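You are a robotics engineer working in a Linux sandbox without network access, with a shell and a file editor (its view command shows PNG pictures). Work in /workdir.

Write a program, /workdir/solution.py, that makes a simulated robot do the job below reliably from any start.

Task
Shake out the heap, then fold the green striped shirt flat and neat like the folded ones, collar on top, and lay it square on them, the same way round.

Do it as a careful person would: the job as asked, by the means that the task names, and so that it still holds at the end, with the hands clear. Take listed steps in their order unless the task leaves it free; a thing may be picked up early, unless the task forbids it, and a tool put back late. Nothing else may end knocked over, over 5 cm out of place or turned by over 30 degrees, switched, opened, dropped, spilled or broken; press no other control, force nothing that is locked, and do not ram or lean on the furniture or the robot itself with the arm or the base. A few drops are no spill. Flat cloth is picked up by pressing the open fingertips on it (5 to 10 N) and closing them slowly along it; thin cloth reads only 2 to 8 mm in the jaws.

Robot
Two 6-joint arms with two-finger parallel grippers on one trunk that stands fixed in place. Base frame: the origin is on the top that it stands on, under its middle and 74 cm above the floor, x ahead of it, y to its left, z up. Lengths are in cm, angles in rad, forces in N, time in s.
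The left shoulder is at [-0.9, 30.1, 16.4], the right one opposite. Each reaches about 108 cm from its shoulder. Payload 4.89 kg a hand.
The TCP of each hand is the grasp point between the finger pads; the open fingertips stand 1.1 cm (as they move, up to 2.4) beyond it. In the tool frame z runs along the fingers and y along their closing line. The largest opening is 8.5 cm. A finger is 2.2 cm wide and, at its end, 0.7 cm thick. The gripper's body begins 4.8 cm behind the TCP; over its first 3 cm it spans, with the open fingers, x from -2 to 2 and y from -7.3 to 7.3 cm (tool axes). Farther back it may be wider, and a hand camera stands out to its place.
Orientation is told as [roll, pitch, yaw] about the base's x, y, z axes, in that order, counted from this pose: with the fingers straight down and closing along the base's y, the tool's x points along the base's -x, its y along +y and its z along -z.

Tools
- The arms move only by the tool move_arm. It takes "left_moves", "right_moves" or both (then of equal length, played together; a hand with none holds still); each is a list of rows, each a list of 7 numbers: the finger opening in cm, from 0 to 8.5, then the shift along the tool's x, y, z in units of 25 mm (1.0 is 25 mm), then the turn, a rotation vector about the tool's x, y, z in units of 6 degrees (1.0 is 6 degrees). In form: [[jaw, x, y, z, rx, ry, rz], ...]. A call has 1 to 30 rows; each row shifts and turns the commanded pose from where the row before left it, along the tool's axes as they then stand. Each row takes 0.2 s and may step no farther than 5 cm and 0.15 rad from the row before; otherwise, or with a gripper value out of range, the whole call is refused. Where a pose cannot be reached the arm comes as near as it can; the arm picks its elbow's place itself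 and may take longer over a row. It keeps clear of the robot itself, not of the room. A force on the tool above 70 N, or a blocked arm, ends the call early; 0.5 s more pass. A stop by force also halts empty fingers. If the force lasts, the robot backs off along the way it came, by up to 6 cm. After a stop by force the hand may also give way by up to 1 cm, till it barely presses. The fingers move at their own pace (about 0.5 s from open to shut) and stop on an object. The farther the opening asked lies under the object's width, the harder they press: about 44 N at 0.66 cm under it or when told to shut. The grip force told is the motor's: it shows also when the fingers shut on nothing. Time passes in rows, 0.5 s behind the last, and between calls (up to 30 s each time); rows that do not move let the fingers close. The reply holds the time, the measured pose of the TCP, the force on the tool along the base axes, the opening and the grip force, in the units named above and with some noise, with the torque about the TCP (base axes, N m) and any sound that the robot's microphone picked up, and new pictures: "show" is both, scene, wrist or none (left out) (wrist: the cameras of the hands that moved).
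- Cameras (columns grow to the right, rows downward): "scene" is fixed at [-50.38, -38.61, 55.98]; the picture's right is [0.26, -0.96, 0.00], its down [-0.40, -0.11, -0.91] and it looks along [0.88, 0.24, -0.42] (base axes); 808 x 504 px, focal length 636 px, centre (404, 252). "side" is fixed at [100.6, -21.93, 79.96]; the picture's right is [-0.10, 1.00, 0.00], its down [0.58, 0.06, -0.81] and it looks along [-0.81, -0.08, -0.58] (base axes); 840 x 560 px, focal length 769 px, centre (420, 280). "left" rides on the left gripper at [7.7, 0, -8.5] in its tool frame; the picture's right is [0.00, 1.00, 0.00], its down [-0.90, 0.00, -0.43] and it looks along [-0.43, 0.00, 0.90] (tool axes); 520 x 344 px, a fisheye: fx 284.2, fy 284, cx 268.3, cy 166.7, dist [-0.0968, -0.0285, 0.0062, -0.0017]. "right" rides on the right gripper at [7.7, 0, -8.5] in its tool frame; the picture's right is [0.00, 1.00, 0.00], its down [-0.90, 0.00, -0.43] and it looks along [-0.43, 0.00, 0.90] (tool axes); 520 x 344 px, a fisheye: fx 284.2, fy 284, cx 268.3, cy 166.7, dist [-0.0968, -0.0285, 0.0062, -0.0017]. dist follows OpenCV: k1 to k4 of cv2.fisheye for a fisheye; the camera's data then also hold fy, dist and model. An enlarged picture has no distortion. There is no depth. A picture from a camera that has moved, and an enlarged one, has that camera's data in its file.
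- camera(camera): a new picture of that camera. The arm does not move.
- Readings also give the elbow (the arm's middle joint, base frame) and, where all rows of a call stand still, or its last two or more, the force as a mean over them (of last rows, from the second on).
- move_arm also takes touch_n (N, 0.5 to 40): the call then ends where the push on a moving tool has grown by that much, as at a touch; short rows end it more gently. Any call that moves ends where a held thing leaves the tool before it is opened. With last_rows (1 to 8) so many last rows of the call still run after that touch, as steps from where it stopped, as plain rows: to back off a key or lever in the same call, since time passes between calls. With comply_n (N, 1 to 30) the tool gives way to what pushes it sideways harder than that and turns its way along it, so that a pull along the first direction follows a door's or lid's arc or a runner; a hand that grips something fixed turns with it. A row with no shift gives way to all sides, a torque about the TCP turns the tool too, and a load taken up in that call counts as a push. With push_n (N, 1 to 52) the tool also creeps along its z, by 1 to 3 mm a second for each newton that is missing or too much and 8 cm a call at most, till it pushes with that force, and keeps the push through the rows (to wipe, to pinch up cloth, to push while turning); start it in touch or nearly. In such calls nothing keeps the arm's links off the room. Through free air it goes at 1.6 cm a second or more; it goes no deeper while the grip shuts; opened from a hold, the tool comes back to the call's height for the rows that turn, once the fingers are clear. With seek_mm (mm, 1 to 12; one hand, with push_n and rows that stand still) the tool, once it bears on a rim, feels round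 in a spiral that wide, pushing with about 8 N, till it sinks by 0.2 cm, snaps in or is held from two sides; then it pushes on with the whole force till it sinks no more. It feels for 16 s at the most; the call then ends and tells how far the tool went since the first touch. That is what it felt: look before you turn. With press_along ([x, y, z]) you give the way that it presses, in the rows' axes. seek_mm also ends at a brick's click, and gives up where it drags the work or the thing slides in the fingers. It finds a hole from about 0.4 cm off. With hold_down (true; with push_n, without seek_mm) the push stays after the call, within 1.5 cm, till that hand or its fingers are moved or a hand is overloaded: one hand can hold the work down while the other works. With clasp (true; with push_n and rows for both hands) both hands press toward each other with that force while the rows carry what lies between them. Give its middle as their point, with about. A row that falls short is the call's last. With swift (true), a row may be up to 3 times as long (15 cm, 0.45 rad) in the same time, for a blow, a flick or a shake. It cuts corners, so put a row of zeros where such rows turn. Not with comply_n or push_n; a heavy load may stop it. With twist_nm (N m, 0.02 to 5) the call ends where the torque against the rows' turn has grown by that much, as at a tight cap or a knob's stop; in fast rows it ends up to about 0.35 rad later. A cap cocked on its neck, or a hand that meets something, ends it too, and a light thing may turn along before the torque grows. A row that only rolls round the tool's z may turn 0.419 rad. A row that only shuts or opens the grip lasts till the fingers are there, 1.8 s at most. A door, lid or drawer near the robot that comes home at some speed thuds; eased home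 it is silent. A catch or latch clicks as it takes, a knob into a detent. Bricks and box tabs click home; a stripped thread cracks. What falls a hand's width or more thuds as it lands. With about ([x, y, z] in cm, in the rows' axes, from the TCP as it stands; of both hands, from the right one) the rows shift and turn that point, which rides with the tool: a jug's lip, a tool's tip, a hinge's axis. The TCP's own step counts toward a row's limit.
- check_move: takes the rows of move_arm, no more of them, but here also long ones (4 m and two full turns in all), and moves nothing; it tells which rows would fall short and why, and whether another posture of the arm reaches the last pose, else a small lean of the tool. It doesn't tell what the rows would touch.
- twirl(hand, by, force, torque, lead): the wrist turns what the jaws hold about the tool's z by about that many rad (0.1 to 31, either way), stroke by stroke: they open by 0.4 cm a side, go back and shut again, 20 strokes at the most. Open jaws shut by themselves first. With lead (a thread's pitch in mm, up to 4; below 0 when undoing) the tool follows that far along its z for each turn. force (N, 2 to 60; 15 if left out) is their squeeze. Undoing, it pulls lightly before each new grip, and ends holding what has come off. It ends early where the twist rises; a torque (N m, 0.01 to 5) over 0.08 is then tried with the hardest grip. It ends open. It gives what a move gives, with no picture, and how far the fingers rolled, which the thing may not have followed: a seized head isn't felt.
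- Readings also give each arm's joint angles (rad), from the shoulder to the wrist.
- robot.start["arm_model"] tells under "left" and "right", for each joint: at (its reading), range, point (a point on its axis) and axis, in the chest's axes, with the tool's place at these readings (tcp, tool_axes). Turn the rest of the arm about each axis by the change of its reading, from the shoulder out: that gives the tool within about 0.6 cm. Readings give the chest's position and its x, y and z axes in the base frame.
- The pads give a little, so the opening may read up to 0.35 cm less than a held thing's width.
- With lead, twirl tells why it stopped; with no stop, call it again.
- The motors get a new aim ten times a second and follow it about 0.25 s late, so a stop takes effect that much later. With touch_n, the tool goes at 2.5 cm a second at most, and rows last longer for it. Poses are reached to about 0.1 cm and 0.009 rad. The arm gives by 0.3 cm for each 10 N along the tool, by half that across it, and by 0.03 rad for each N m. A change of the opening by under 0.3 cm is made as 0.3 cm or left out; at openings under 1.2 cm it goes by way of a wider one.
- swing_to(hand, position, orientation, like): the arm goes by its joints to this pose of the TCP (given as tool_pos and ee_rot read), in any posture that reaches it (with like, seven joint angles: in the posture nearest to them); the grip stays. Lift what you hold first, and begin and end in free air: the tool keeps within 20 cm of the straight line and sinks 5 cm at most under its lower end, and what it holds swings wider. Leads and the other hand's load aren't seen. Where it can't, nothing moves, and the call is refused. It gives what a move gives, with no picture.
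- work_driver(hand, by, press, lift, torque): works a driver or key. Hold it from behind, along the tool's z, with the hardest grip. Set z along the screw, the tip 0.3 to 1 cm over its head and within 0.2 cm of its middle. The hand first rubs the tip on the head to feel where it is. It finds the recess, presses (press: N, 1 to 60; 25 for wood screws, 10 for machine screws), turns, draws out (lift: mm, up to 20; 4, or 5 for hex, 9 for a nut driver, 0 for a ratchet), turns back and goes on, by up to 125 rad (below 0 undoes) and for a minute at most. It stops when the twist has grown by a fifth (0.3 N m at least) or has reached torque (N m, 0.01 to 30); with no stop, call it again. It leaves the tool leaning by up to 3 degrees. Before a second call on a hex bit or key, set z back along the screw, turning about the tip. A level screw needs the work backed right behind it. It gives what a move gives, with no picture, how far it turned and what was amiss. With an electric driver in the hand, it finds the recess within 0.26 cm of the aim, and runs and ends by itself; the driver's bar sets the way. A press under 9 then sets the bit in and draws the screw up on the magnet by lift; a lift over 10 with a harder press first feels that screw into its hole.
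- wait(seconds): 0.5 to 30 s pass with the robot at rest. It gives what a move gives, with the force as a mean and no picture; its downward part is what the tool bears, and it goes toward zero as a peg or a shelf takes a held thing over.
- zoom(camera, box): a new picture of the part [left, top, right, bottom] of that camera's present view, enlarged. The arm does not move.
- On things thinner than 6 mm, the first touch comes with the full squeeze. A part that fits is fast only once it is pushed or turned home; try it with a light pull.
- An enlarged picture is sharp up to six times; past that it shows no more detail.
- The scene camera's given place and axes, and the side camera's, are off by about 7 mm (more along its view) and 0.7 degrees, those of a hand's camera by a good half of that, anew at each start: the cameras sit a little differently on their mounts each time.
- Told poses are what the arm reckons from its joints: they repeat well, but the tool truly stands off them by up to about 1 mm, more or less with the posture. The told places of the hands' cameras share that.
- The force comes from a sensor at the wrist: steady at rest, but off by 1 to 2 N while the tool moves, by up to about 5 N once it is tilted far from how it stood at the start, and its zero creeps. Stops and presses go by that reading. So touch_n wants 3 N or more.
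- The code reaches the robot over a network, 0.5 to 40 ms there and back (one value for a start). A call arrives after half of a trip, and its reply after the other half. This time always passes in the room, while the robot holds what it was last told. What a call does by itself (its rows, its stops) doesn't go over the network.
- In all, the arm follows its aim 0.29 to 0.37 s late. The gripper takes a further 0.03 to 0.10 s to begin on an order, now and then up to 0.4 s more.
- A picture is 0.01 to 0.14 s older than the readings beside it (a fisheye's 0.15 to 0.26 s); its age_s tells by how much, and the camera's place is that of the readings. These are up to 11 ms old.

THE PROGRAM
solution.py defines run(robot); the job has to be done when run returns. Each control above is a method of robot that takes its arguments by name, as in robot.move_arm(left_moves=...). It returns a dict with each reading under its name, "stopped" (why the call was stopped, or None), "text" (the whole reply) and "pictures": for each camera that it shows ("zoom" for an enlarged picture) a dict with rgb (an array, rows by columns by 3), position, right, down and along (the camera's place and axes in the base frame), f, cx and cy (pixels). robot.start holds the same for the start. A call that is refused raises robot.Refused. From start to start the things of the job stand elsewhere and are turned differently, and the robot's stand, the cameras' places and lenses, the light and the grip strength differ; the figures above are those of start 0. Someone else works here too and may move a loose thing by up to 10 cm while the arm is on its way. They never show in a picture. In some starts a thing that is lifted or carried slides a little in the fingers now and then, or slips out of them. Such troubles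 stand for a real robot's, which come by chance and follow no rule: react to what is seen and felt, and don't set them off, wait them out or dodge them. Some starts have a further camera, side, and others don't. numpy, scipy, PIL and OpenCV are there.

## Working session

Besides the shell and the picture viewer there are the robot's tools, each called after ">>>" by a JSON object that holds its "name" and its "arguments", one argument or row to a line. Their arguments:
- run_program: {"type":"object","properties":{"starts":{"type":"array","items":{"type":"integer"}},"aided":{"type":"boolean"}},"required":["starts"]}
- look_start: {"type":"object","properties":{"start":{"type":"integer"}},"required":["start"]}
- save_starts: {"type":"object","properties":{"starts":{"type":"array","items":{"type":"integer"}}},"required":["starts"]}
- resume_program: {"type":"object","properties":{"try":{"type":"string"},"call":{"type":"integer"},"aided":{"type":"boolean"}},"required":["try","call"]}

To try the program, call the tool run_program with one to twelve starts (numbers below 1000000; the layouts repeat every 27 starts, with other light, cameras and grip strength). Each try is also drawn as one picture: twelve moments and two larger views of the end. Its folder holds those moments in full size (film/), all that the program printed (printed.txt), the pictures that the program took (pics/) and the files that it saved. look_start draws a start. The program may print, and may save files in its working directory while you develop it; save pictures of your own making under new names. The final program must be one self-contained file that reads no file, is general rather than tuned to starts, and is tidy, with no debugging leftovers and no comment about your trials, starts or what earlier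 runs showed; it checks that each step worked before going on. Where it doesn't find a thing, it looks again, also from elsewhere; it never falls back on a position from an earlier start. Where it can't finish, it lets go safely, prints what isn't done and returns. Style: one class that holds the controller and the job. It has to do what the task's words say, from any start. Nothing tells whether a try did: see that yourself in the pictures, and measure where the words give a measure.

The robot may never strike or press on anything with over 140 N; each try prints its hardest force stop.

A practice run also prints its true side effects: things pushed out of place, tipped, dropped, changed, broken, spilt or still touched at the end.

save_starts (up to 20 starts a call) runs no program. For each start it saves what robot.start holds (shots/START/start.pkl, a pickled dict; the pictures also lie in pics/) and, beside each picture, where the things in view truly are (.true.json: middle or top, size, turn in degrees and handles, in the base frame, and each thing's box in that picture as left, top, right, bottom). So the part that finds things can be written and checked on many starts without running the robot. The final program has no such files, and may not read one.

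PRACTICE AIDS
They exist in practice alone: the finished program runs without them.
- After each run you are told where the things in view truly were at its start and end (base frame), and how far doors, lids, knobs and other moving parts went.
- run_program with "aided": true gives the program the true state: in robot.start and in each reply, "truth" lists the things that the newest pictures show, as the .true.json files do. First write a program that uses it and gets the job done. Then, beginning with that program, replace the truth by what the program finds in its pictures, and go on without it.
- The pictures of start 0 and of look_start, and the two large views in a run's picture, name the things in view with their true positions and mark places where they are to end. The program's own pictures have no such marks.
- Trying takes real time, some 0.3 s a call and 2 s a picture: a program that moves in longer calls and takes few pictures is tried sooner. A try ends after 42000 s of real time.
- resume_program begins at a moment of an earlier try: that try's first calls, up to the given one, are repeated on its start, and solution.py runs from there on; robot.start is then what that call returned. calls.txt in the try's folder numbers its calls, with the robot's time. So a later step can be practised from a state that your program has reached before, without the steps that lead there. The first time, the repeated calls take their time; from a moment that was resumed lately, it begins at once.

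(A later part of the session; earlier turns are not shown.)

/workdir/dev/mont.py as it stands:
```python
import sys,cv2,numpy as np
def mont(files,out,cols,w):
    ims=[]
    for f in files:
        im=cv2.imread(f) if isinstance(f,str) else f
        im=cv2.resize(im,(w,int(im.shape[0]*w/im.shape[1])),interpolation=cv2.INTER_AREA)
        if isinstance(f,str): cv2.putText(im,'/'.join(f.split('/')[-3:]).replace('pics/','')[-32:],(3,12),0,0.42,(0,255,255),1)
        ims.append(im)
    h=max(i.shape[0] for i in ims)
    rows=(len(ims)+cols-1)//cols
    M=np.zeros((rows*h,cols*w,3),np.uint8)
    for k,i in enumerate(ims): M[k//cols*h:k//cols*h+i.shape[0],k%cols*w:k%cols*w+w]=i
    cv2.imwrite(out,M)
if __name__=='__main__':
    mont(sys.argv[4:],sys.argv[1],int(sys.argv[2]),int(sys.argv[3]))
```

View /workdir/dev/m1.jpg

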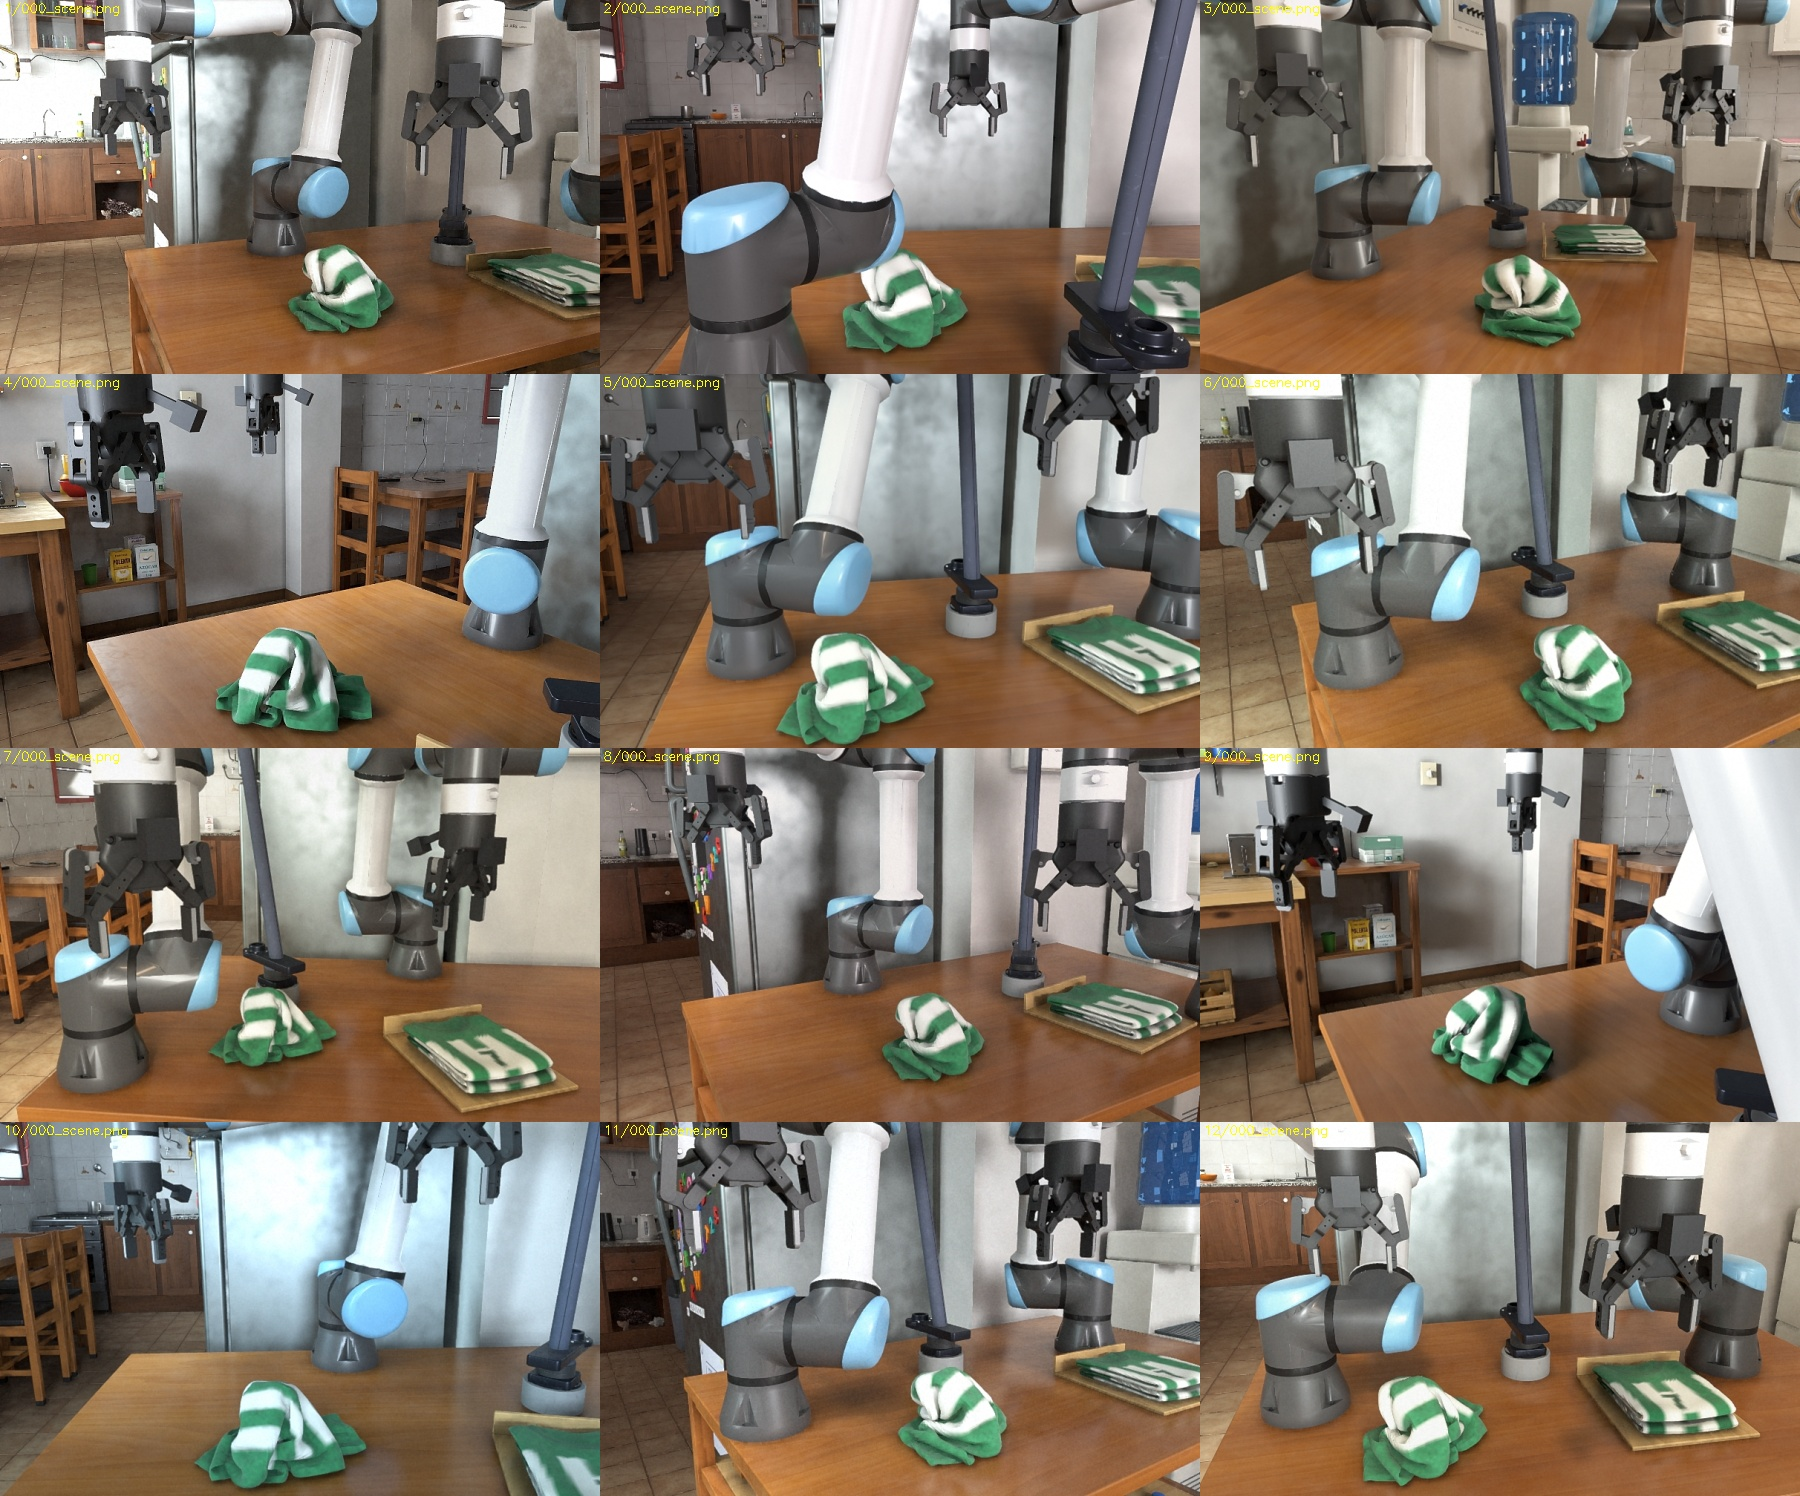

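View /workdir/dev/m2.jpg

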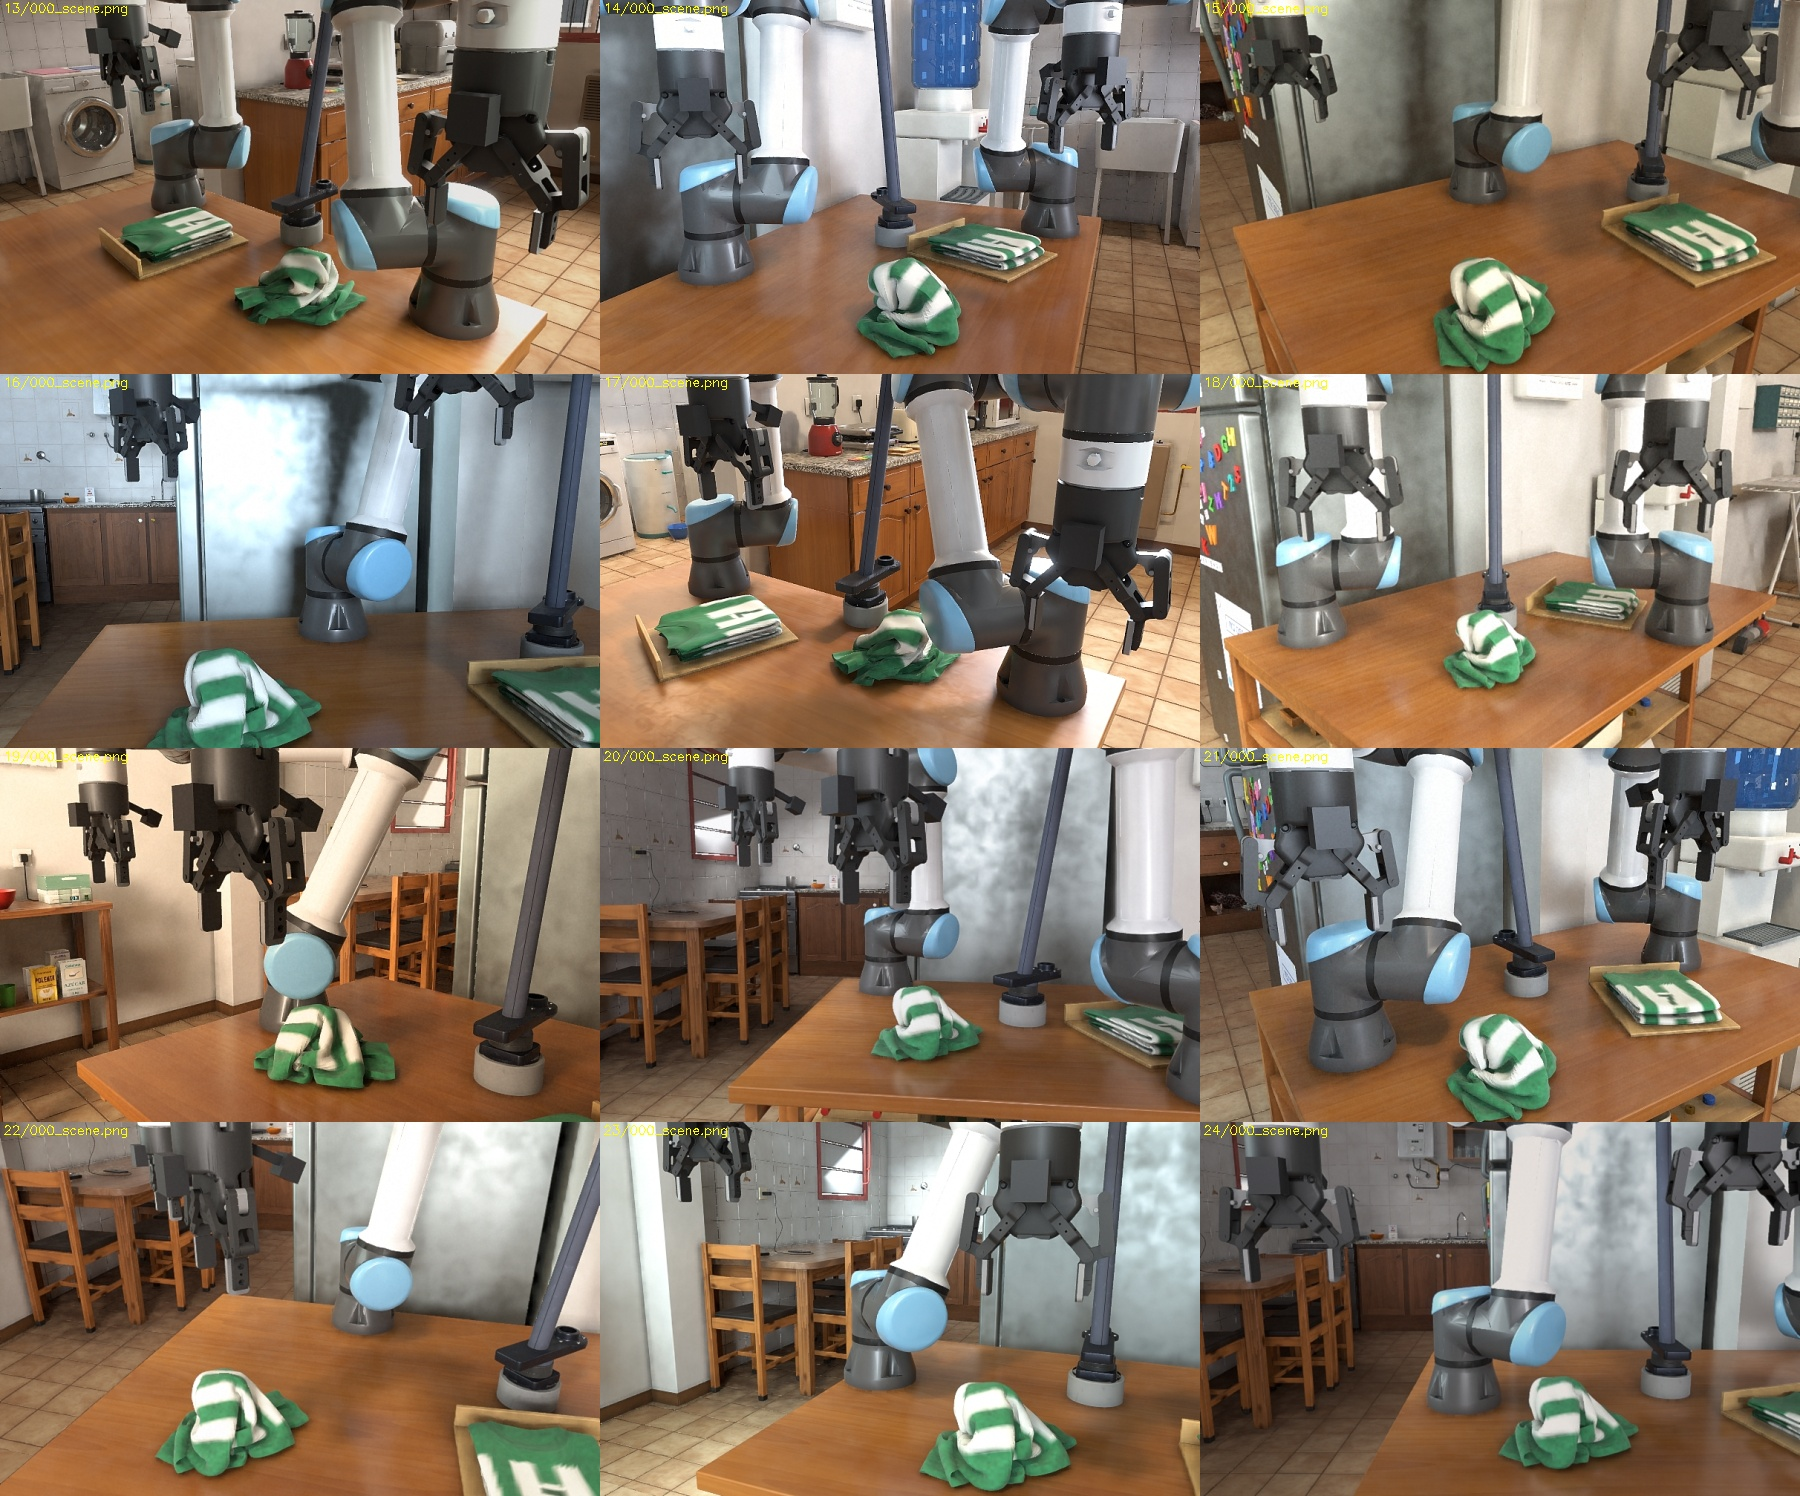

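```bash
cd /workdir; python3 -c "
import pickle,json,numpy as np
for i in range(30):
    d={}
    for c in ['scene','side','left','right']:
        for j,t in enumerate(json.load(open(f'shots/{i}/pics/000_{c}.true.json'))['things']):
            d[(t['name'],tuple(t['centre']))]=t
    s=''
    for t in d.values():
        if t['name'].startswith('green'):
            c=np.array(t['centre']);n=np.array(t['neck'])-c
            a=np.arctan2(n[1],n[0]);R=np.array([[np.cos(a),np.sin(a)],[-np.sin(a),np.cos(a)]])
            s+=f'heap {c[:2]} neckdir {np.degrees(a):.0f} own {np.round((np.array(t[\"own_corners\"])-c)[:,:2]@R.T).tolist()} '
        elif t['centre'][2]>3 or 'board' in t['name']: s+=f'| {t[\"name\"][:6]} {t[\"centre\"][:2]} {t[\"size\"]} {t[\"yaw\"]} '
    print(i,s)
"
python3 - <<'E'
import cv2,json,numpy as np,sys
sys.path.insert(0,'dev')
from mont import mont
ims=[]
for i,c in [(0,'side'),(5,'scene'),(12,'scene'),(13,'scene'),(17,'scene'),(22,'scene')]:
    im=cv2.imread(f'shots/{i}/pics/000_{c}.png')
    for t in json.load(open(f'shots/{i}/pics/000_{c}.true.json'))['things']:
        if 'box' in t and (t['name'].startswith('green') or (t['name'].startswith('folded') and t['centre'][2]>3)):
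            l,tp,r,b=t['box']; cx=(l+r)//2; cy=(tp+b)//2
            x=cv2.getRectSubPix(im,(260,180),(cx,cy)); ims.append(cv2.resize(x,None,fx=2,fy=2,interpolation=cv2.INTER_CUBIC))
mont(ims,'dev/m1.jpg',3,520)
E
```

```text
0 heap [ 12.6 -16.9] neckdir 128 own [[-8.0, -2.0], [-1.0, 0.0], [7.0, -8.0], [-7.0, 6.0]] | folded [40.4, 11.9] [18.9, 22.9, 2.1] 54.0 | shirt  [40.6, 12.4] [22.0, 26.6, 4.5] 53.0 
1 heap [ 38.2 -15.6] neckdir -149 own [[-8.0, -3.0], [-1.0, 0.0], [7.0, -8.0], [-7.0, 6.0]] 
2 heap [21.7 21.9] neckdir -3 own [[-8.0, -3.0], [-1.0, 0.0], [7.0, -8.0], [-7.0, 6.0]] | folded [22.4, -19.5] [18.9, 22.9, 2.1] -100.0 | shirt  [22.5, -20.0] [22.0, 26.6, 4.5] -101.0 
3 heap [ 45.  -17.4] neckdir -150 own [[-8.0, -2.0], [-1.0, 0.0], [7.0, -8.0], [-7.0, 6.0]] 
4 heap [40.7 -7.6] neckdir -141 own [[-8.0, -2.0], [-1.0, 0.0], [7.0, -8.0], [-7.0, 6.0]] 
5 heap [ 24.  -25.9] neckdir 153 own [[-8.0, -2.0], [-1.0, 0.0], [7.0, -8.0], [-7.0, 6.0]] | folded [19.3, 20.4] [18.9, 22.9, 2.1] 105.0 
6 heap [ 29.8 -13. ] neckdir 167 own [[-8.0, -2.0], [-1.0, 0.0], [7.0, -8.0], [-7.0, 6.0]] | folded [32.2, 24.4] [18.9, 22.9, 2.1] 83.0 | shirt  [32.1, 24.9] [22.0, 26.6, 4.5] 82.0 
7 heap [ 16.  -13.5] neckdir 112 own [[-8.0, -2.0], [-1.0, 0.0], [7.0, -8.0], [-7.0, 6.0]] | folded [44.5, 9.6] [18.9, 22.9, 2.1] 69.0 | shirt  [44.5, 10.1] [22.0, 26.6, 4.5] 68.0 
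8 heap [ 38.5 -13.8] neckdir -152 own [[-8.0, -2.0], [-1.0, 0.0], [7.0, -8.0], [-7.0, 6.0]] 
9 heap [ 40.5 -16.2] neckdir -173 own [[-8.0, -2.0], [-1.0, 0.0], [7.0, -8.0], [-7.0, 6.0]] 
10 heap [ 44.6 -23.6] neckdir -174 own [[-8.0, -2.0], [-1.0, 0.0], [7.0, -8.0], [-7.0, 6.0]] | folded [24.6, 13.2] [18.9, 22.9, 2.1] 122.0 | shirt  [24.2, 13.5] [22.0, 26.6, 4.5] 121.0 
11 heap [ 26.9 -17.9] neckdir 166 own [[-8.0, -2.0], [-1.0, 0.0], [7.0, -8.0], [-7.0, 6.0]] | folded [29.9, 28.1] [18.9, 22.9, 2.1] 86.0 
12 heap [ 22.  -23.2] neckdir 173 own [[-8.0, -3.0], [-1.0, 0.0], [7.0, -8.0], [-7.0, 6.0]] | folded [19.4, 18.8] [18.9, 22.9, 2.1] 89.0 | shirt  [19.2, 19.3] [22.0, 26.6, 4.5] 87.0 
13 heap [20.8 19.4] neckdir -8 own [[-8.0, -3.0], [-1.0, 0.0], [7.0, -8.0], [-7.0, 6.0]] | folded [22.0, -19.0] [18.9, 22.9, 2.1] -95.0 | shirt  [22.2, -19.5] [22.0, 26.6, 4.5] -97.0 
14 heap [ 41.6 -13.4] neckdir -175 own [[-8.0, -3.0], [-1.0, 0.0], [7.0, -8.0], [-7.0, 6.0]] 
15 heap [ 58.  -27.9] neckdir -165 own [[-8.0, -3.0], [-1.0, 0.0], [7.0, -8.0], [-7.0, 6.0]] | folded [25.0, 5.3] [18.9, 22.9, 2.1] 130.0 
16 heap [ 51.1 -28.1] neckdir -158 own [[-8.0, -3.0], [-1.0, 0.0], [7.0, -8.0], [-7.0, 6.0]] | folded [21.6, 8.5] [18.9, 22.9, 2.1] 135.0 | shirt  [21.1, 8.8] [22.0, 26.6, 4.5] 134.0 
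17 heap [11.7 16.4] neckdir -8 own [[-8.0, -3.0], [-1.0, 0.0], [7.0, -8.0], [-7.0, 6.0]] | folded [24.2, -19.7] [18.9, 22.9, 2.1] -111.0 
18 heap [20.8 -1.2] neckdir -166 own [[-8.0, -2.0], [-1.0, 0.0], [7.0, -8.0], [-7.0, 6.0]] 
19 heap [ 16.9 -24. ] neckdir 157 own [[-7.0, -3.0], [-1.0, 0.0], [8.0, -8.0], [-7.0, 6.0]] | folded [22.4, 17.8] [18.9, 22.9, 2.1] 66.0 
20 heap [26.6 -2.2] neckdir -143 own [[-8.0, -2.0], [-1.0, 0.0], [7.0, -8.0], [-7.0, 6.0]] 
21 heap [ 28.1 -24.4] neckdir 171 own [[-8.0, -2.0], [-1.0, 0.0], [7.0, -8.0], [-7.0, 6.0]] 
22 heap [ 50.3 -15.9] neckdir -143 own [[-8.0, -3.0], [-1.0, 0.0], [7.0, -8.0], [-7.0, 6.0]] 
23 heap [ 30.7 -12.3] neckdir 176 own [[-8.0, -3.0], [-1.0, 0.0], [7.0, -8.0], [-7.0, 6.0]] | folded [29.5, 23.5] [18.9, 22.9, 2.1] 93.0 | shirt  [29.3, 24.0] [22.0, 26.6, 4.5] 92.0 
24 heap [ 24.9 -23.6] neckdir 154 own [[-8.0, -3.0], [-1.0, 0.0], [7.0, -8.0], [-7.0, 6.0]] 
25 heap [ 50.8 -14.7] neckdir -153 own [[-7.0, -2.0], [-1.0, 0.0], [7.0, -8.0], [-7.0, 6.0]] | folded [16.6, 13.6] [18.9, 22.9, 2.1] 140.0 
26 heap [ 27.4 -11.1] neckdir 143 own [[-8.0, -2.0], [-1.0, 0.0], [7.0, -8.0], [-7.0, 6.0]] | folded [30.5, 25.3] [18.9, 22.9, 2.1] 106.0 
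27 heap [ 12.6 -16.9] neckdir 128 own [[-8.0, -2.0], [-1.0, 0.0], [7.0, -8.0], [-7.0, 6.0]] | folded [40.4, 11.9] [18.9, 22.9, 2.1] 54.0 | shirt  [40.6, 12.4] [22.0, 26.6, 4.5] 53.0 
28 heap [ 38.2 -15.6] neckdir -149 own [[-8.0, -3.0], [-1.0, 0.0], [7.0, -8.0], [-7.0, 6.0]] 
29 heap [21.7 21.9] neckdir -3 own [[-8.0, -3.0], [-1.0, 0.0], [7.0, -8.0], [-7.0, 6.0]] | folded [22.4, -19.5] [18.9, 22.9, 2.1] -100.0 | shirt  [22.5, -20.0] [22.0, 26.6, 4.5] -101.0 
```

View /workdir/dev/m1.jpg

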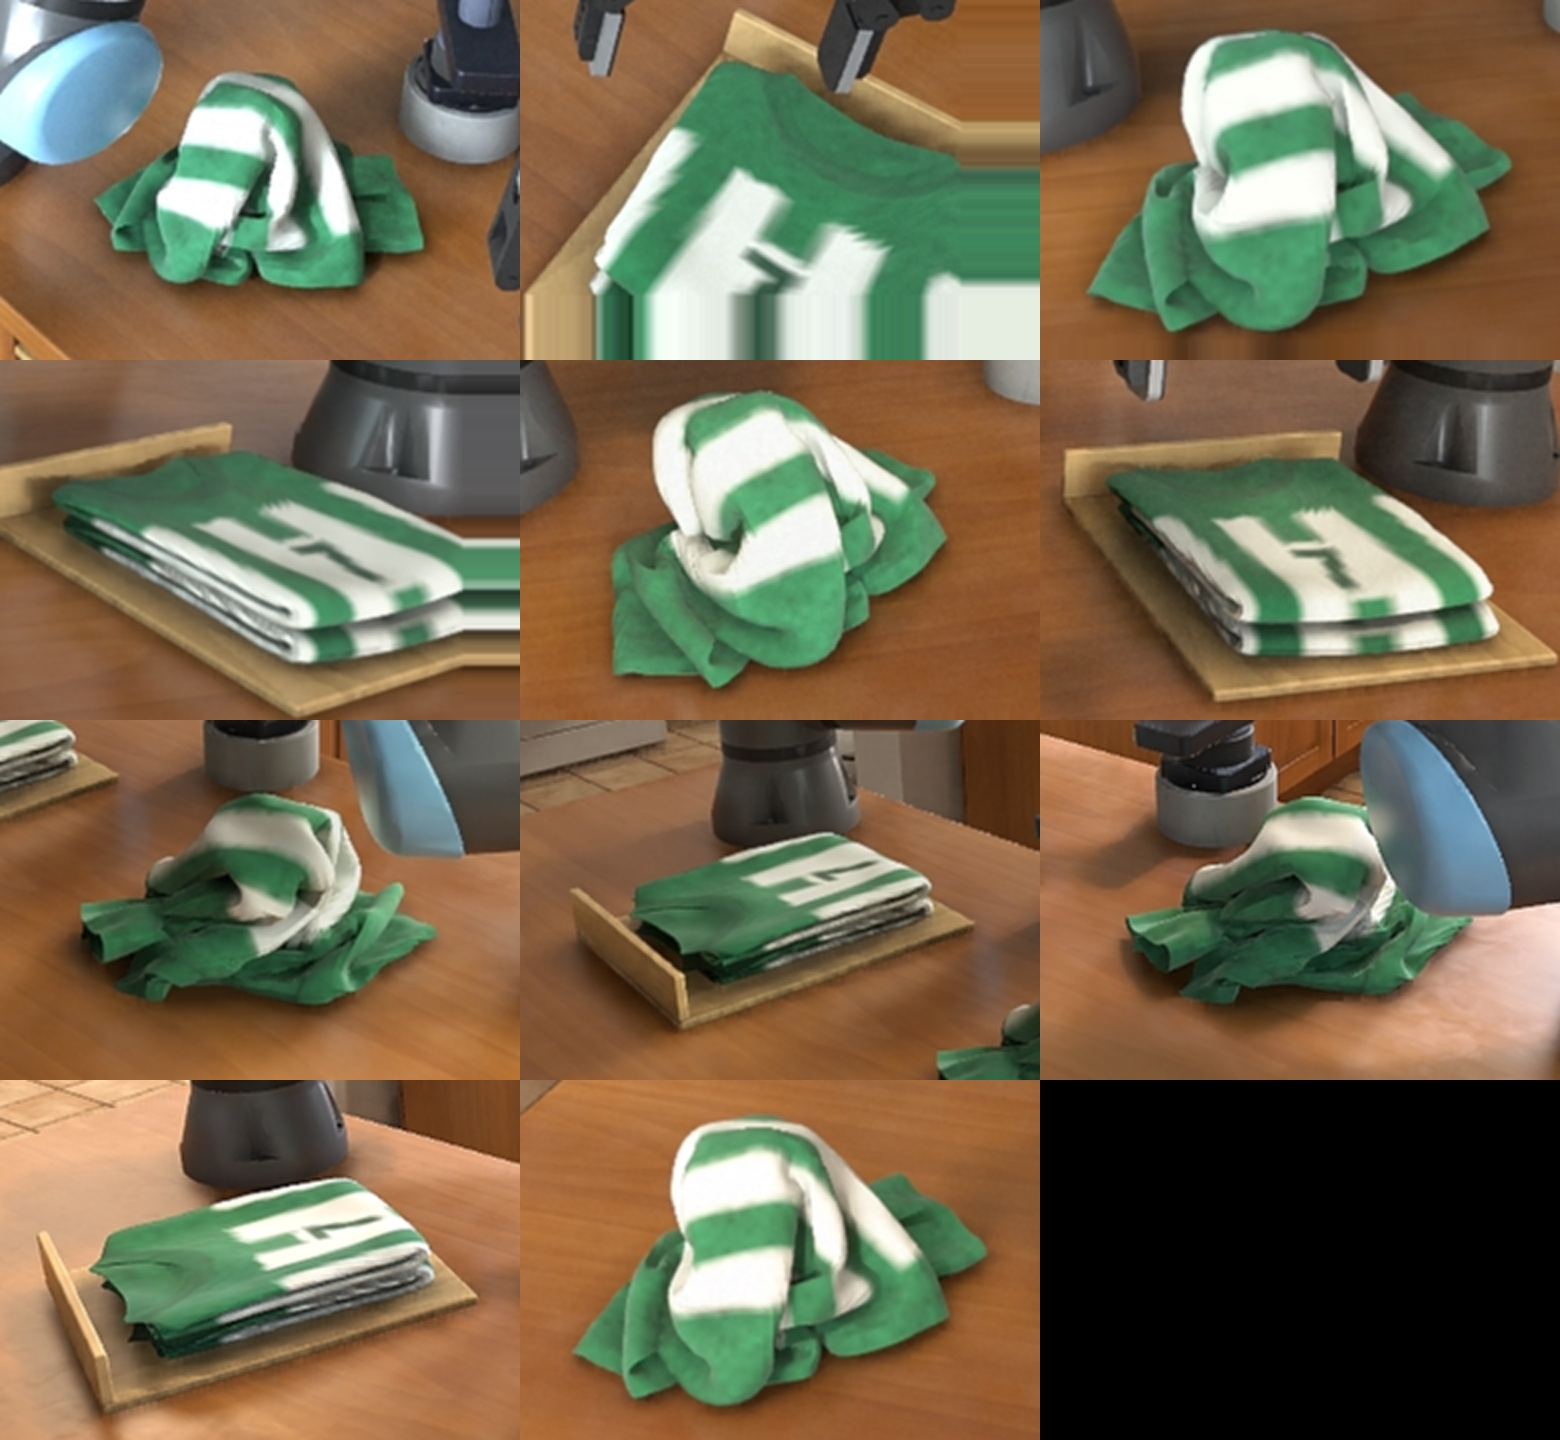

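>>> {"name": "look_start", "arguments": {
  "start": 12
}}

```text
time_s: 0.0
left_tool_pos: [47.48, -0.92, 26.72]
left_ee_rot: [0.0, 0.002, 0.0]
left_contact_force: [0.0, 0.0, 0.0]
left_wrist_torque: [0.0, 0.0, 0.0]
left_width: 8.53
left_grasp_force: 0.0
left_joint angles: [0.576, 0.229, 0.0, 1.518, 1.744, 1.571, 0.576]
left_elbow: [13.69, 36.21, 57.79]
right_tool_pos: [23.25, -31.13, 29.07]
right_ee_rot: [0.002, 0.002, 0.002]
right_contact_force: [0.0, 0.0, 0.0]
right_wrist_torque: [0.0, 0.0, 0.0]
right_width: 8.53
right_grasp_force: 0.0
right_joint angles: [-0.157, -0.874, 0.0, 2.197, 1.321, 1.569, -0.157]
right_elbow: [-26.11, -36.2, 43.6]
chest position: [0.0, 0.01, 16.39]
chest axes: [[1.0, 0.0004, 0.0], [-0.0004, 1.0, 0.0], [0.0, 0.0, 1.0]]
pictures: runs/003_start12/pics/000_scene.png, runs/003_start12/pics/000_right.png, runs/003_start12/pics/000_left.png, runs/003_start12/pics/000_side.png
```

```bash
cd /workdir; cat > dev/geo.py <<'E'
import numpy as np,cv2
def project(p,P):
    d=np.asarray(P,float)-np.asarray(p['position'])
    x=d@np.asarray(p['right']);y=d@np.asarray(p['down']);z=d@np.asarray(p['along'])
    if p.get('model')=='fisheye':
        r=np.hypot(x,y)+1e-9;t=np.arctan2(r,z);k=p['dist'];t2=t*t
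        td=t*(1+t2*(k[0]+t2*(k[1]+t2*(k[2]+t2*k[3]))))
        u=p['cx']+p['f']*td*x/r;v=p['cy']+p['fy']*td*y/r
        bad=t>1.2
    else:
        bad=z<1;z=np.where(bad,1,z)
        u=p['cx']+p['f']*x/z;v=p['cy']+p.get('fy',p['f'])*y/z
    return np.stack([np.where(bad,-1e3,u),np.where(bad,-1e3,v)],-1)
def ortho(p,x0=-60,x1=100,y0=-90,y1=90,res=0.4,z=0):
    # up = +x, left = +y
    X,Y=np.meshgrid(np.arange(x1,x0,-res),np.arange(y1,y0,-res),indexing='ij')
    uv=project(p,np.stack([X,Y,np.full_like(X,z)],-1)).astype(np.float32)
    return cv2.remap(p['rgb'],uv[...,0],uv[...,1],cv2.INTER_LINEAR)
E
python3 - <<'E'
import sys,pickle;sys.path.insert(0,'dev')
from geo import *;from mont import mont
ims=[]
for i in [0,1,2,3,4,5,7,12,13,15,16,17,18,19,20,22]:
    s=pickle.load(open(f'shots/{i}/start.pkl','rb'))
    o=np.zeros((400,450,3),np.uint8)
    for c in ['scene','side','right','left']:
        a=ortho(s['pictures'][c]);hsv=cv2.cvtColor(a,cv2.COLOR_RGB2HSV)
        m=(a.sum(-1)>0)&((o.sum(-1)==0)|((hsv[...,1]>70)&(hsv[...,2]>70)))
        o[m]=a[m]
    o=o[...,::-1].copy()
    for x,y in[(0,0),(6,42),(6,-42)]: cv2.circle(o,(int((90-y)/.4),int((100-x)/.4)),18,(255,0,0),2)
    cv2.putText(o,str(i),(5,20),0,.7,(0,255,255),2)
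    ims.append(o)
mont(ims,'dev/m1.jpg',4,450)
E
```

```text
(no output)
```

View /workdir/dev/m1.jpg

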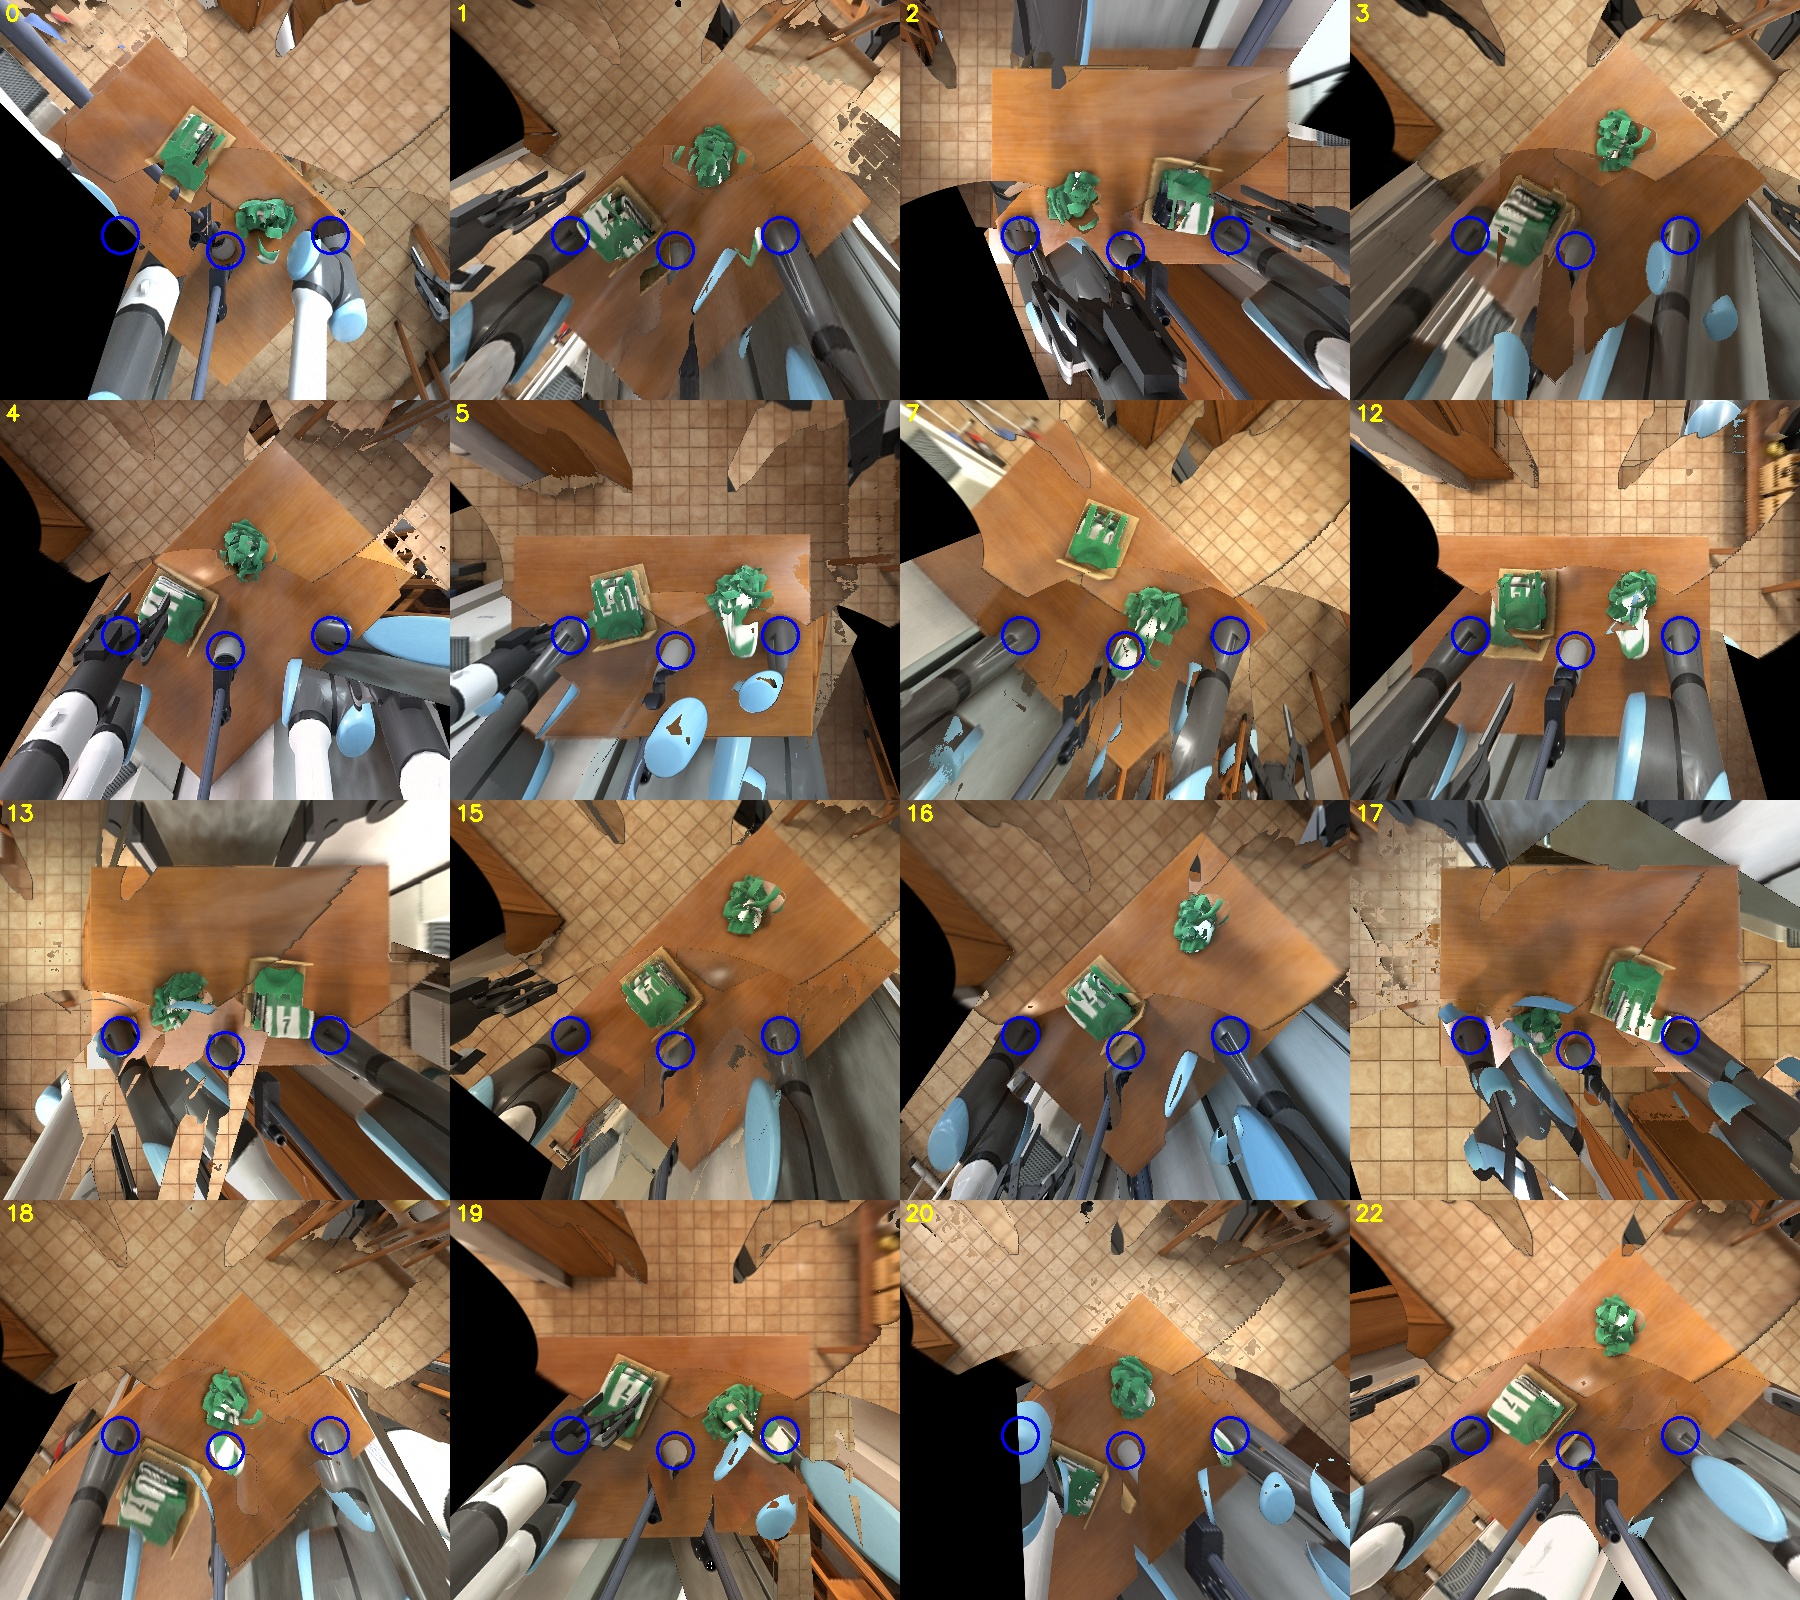

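```bash
cd /workdir; cat > dev/base.py <<'E'
import numpy as np, cv2, pickle, time, os
from scipy.spatial.transform import Rotation as Rot
R0=np.diag([-1.,1.,-1.])
H=('left','right')
def rpy(r=0,p=0,y=0): return Rot.from_euler('xyz',[r,p,y]).as_matrix()@R0
def ori(yaw=0,pitch=0,roll=0): return rpy(np.radians(roll),np.radians(pitch),np.radians(yaw))
def V(*a): return np.array(a,float)
class Base:
    def __init__(s,robot):
        s.r=robot; s.last=robot.start; s.n=0
        s.jaw={h:(8.5 if s.last[h+'_grasp_force']<3 and s.last[h+'_width']>8 else (0. if s.last[h+'_grasp_force']>3 else min(8.5,s.last[h+'_width']))) for h in H}
        s.t0=time.time()
    def pos(s,h): return np.array(s.last[h+'_tool_pos'],float)
    def rot(s,h): return rpy(*s.last[h+'_ee_rot'])
    def upd(s,r):
        s.last={**s.last,**r}
        return r
    def rep(s,tag=''):
        l=s.last
        print(f"[{tag}] t={l['time_s']:.1f} real={time.time()-s.t0:.0f}",*[f"{h[0]}:{np.round(s.pos(h),1)} w={l[h+'_width']} g={l[h+'_grasp_force']} F={np.round(l[h+'_contact_force'],1)}" for h in H],l.get('stopped'))
    def truth(s):
        for t in s.last.get('truth') or []:
            if isinstance(t,dict) and t['name'].startswith('green'): return t
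    def rows(s,h,path):
        p,R=s.pos(h),s.rot(h); out=[]
        for q,Q,j in path:
            out.append([float(j),*(R.T@(q-p)/2.5),*(Rot.from_matrix(R.T@Q).as_rotvec()/np.radians(6))]); p,R=q,Q
        return out
    def play(s,paths,**kw):
        n=len(next(iter(paths.values())))
        for a in range(0,n,30):
            r=s.upd(s.r.move_arm(**{h+'_moves':s.rows(h,p[a:a+30]) for h,p in paths.items()},**kw))
            for h,p in paths.items(): s.jaw[h]=p[min(n,a+30)-1][2]
            if r['stopped']: print('STOP',r['stopped']); break
        return r
    def path(s,way,step=4.5,turn=0.13):
        # way: list of {hand:(pos,R,jaw)} ; None keeps
        hs=[h for h in H if any(h in w for w in way)]
        cur={h:(s.pos(h),s.rot(h),s.jaw[h]) for h in hs}; out={h:[] for h in hs}
        for w in way:
            nx={}
            for h in hs:
                t=list(w.get(h,()))+[None]*3
                nx[h]=tuple(cur[h][i] if t[i] is None else (np.array(t[i],float) if i<2 else t[i]) for i in range(3))
            rv={h:Rot.from_matrix(cur[h][1].T@nx[h][1]).as_rotvec() for h in hs}
            n=int(np.ceil(max([w.get('n',1)]+[np.linalg.norm(nx[h][0]-cur[h][0])/w.get('step',step) for h in hs]+[np.linalg.norm(rv[h])/turn for h in hs])))
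            for h in hs:
                for k in range(1,n+1):
                    f=k/n
                    out[h].append((cur[h][0]+f*(nx[h][0]-cur[h][0]),cur[h][1]@Rot.from_rotvec(f*rv[h]).as_matrix(),cur[h][2]+f*(nx[h][2]-cur[h][2])))
            cur=nx
        return out
    def go(s,*way,step=4.5,turn=0.13,**kw):
        paths=s.path(way,step,turn)
        r=s.play(paths,**kw)
        for h,p in paths.items():
            e=np.linalg.norm(s.pos(h)-p[-1][0]); a=np.linalg.norm(Rot.from_matrix(s.rot(h).T@p[-1][1]).as_rotvec())
            if (e>0.6 or a>0.05) and not kw.get('push_n') and not kw.get('touch_n'): print('SHORT',h,round(e,2),round(a,3),r['text'][:300].split('time_s')[0],r['text'].split('chest axes')[-1][60:400])
        return r
    def keep(s,p,name):
        pickle.dump(p,open(name+'.pkl','wb'))
    def cam(s,c,name=None):
        r=s.r.camera(camera=c); p=r['pictures'][c]
        if 'truth' in r: s.last['truth']=r['truth']
        if name: s.keep(p,name)
        return p
    def zoom(s,c,box,name=None):
        r=s.r.zoom(camera=c,box=[int(b) for b in box]); p=r['pictures']['zoom']
        if 'truth' in r: s.last['truth']=r['truth']
        if name: s.keep(p,name)
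        return p
E
cat > solution.py <<'E'
import sys; sys.path.insert(0,'/workdir/dev')
from base import *
def run(robot):
    s=Base(robot); print(os.getcwd(), robot.start.get('truth'))
    s.rep()
    s.go({'left':(V(30,22,45),ori(0,25)),'right':(V(45,-25,45),ori(0,25))}); s.rep('view')
    print(s.last['text'])
    p=s.cam('left','v0'); s.rep('cam')
    p=s.zoom('left',[168,100,368,232],'v1'); s.rep('zoom'); print({k:(v.shape if k=='rgb' else v) for k,v in p.items()})
    p=s.zoom('left',[0,0,520,344],'v2'); print({k:(v.shape if k=='rgb' else v) for k,v in p.items()})
    p=s.zoom('left',[120,20,420,320],'v3'); print({k:(v.shape if k=='rgb' else v) for k,v in p.items()})
    s.go({'left':(V(21.7,21.9,20),ori(0))}); s.rep('above')
    s.go({'left':(V(21.7,21.9,7),)},step=2); s.rep('in')
    s.go({'left':(None,None,0),'n':6}); s.rep('shut')
    s.go({'left':(V(25,22,30),)},{'left':(V(45,10,60),)},{'right':(V(45,-40,35),ori(90,-60))},show='both'); s.rep('up')
    print(s.last['text'],s.truth())
    s.cam('side'); s.upd(robot.wait(seconds=2)); s.rep('wait')
    print(robot.check_move(left_moves=[[0,10,0,20,0,0,0]]))
E
```

```text
(no output)
```

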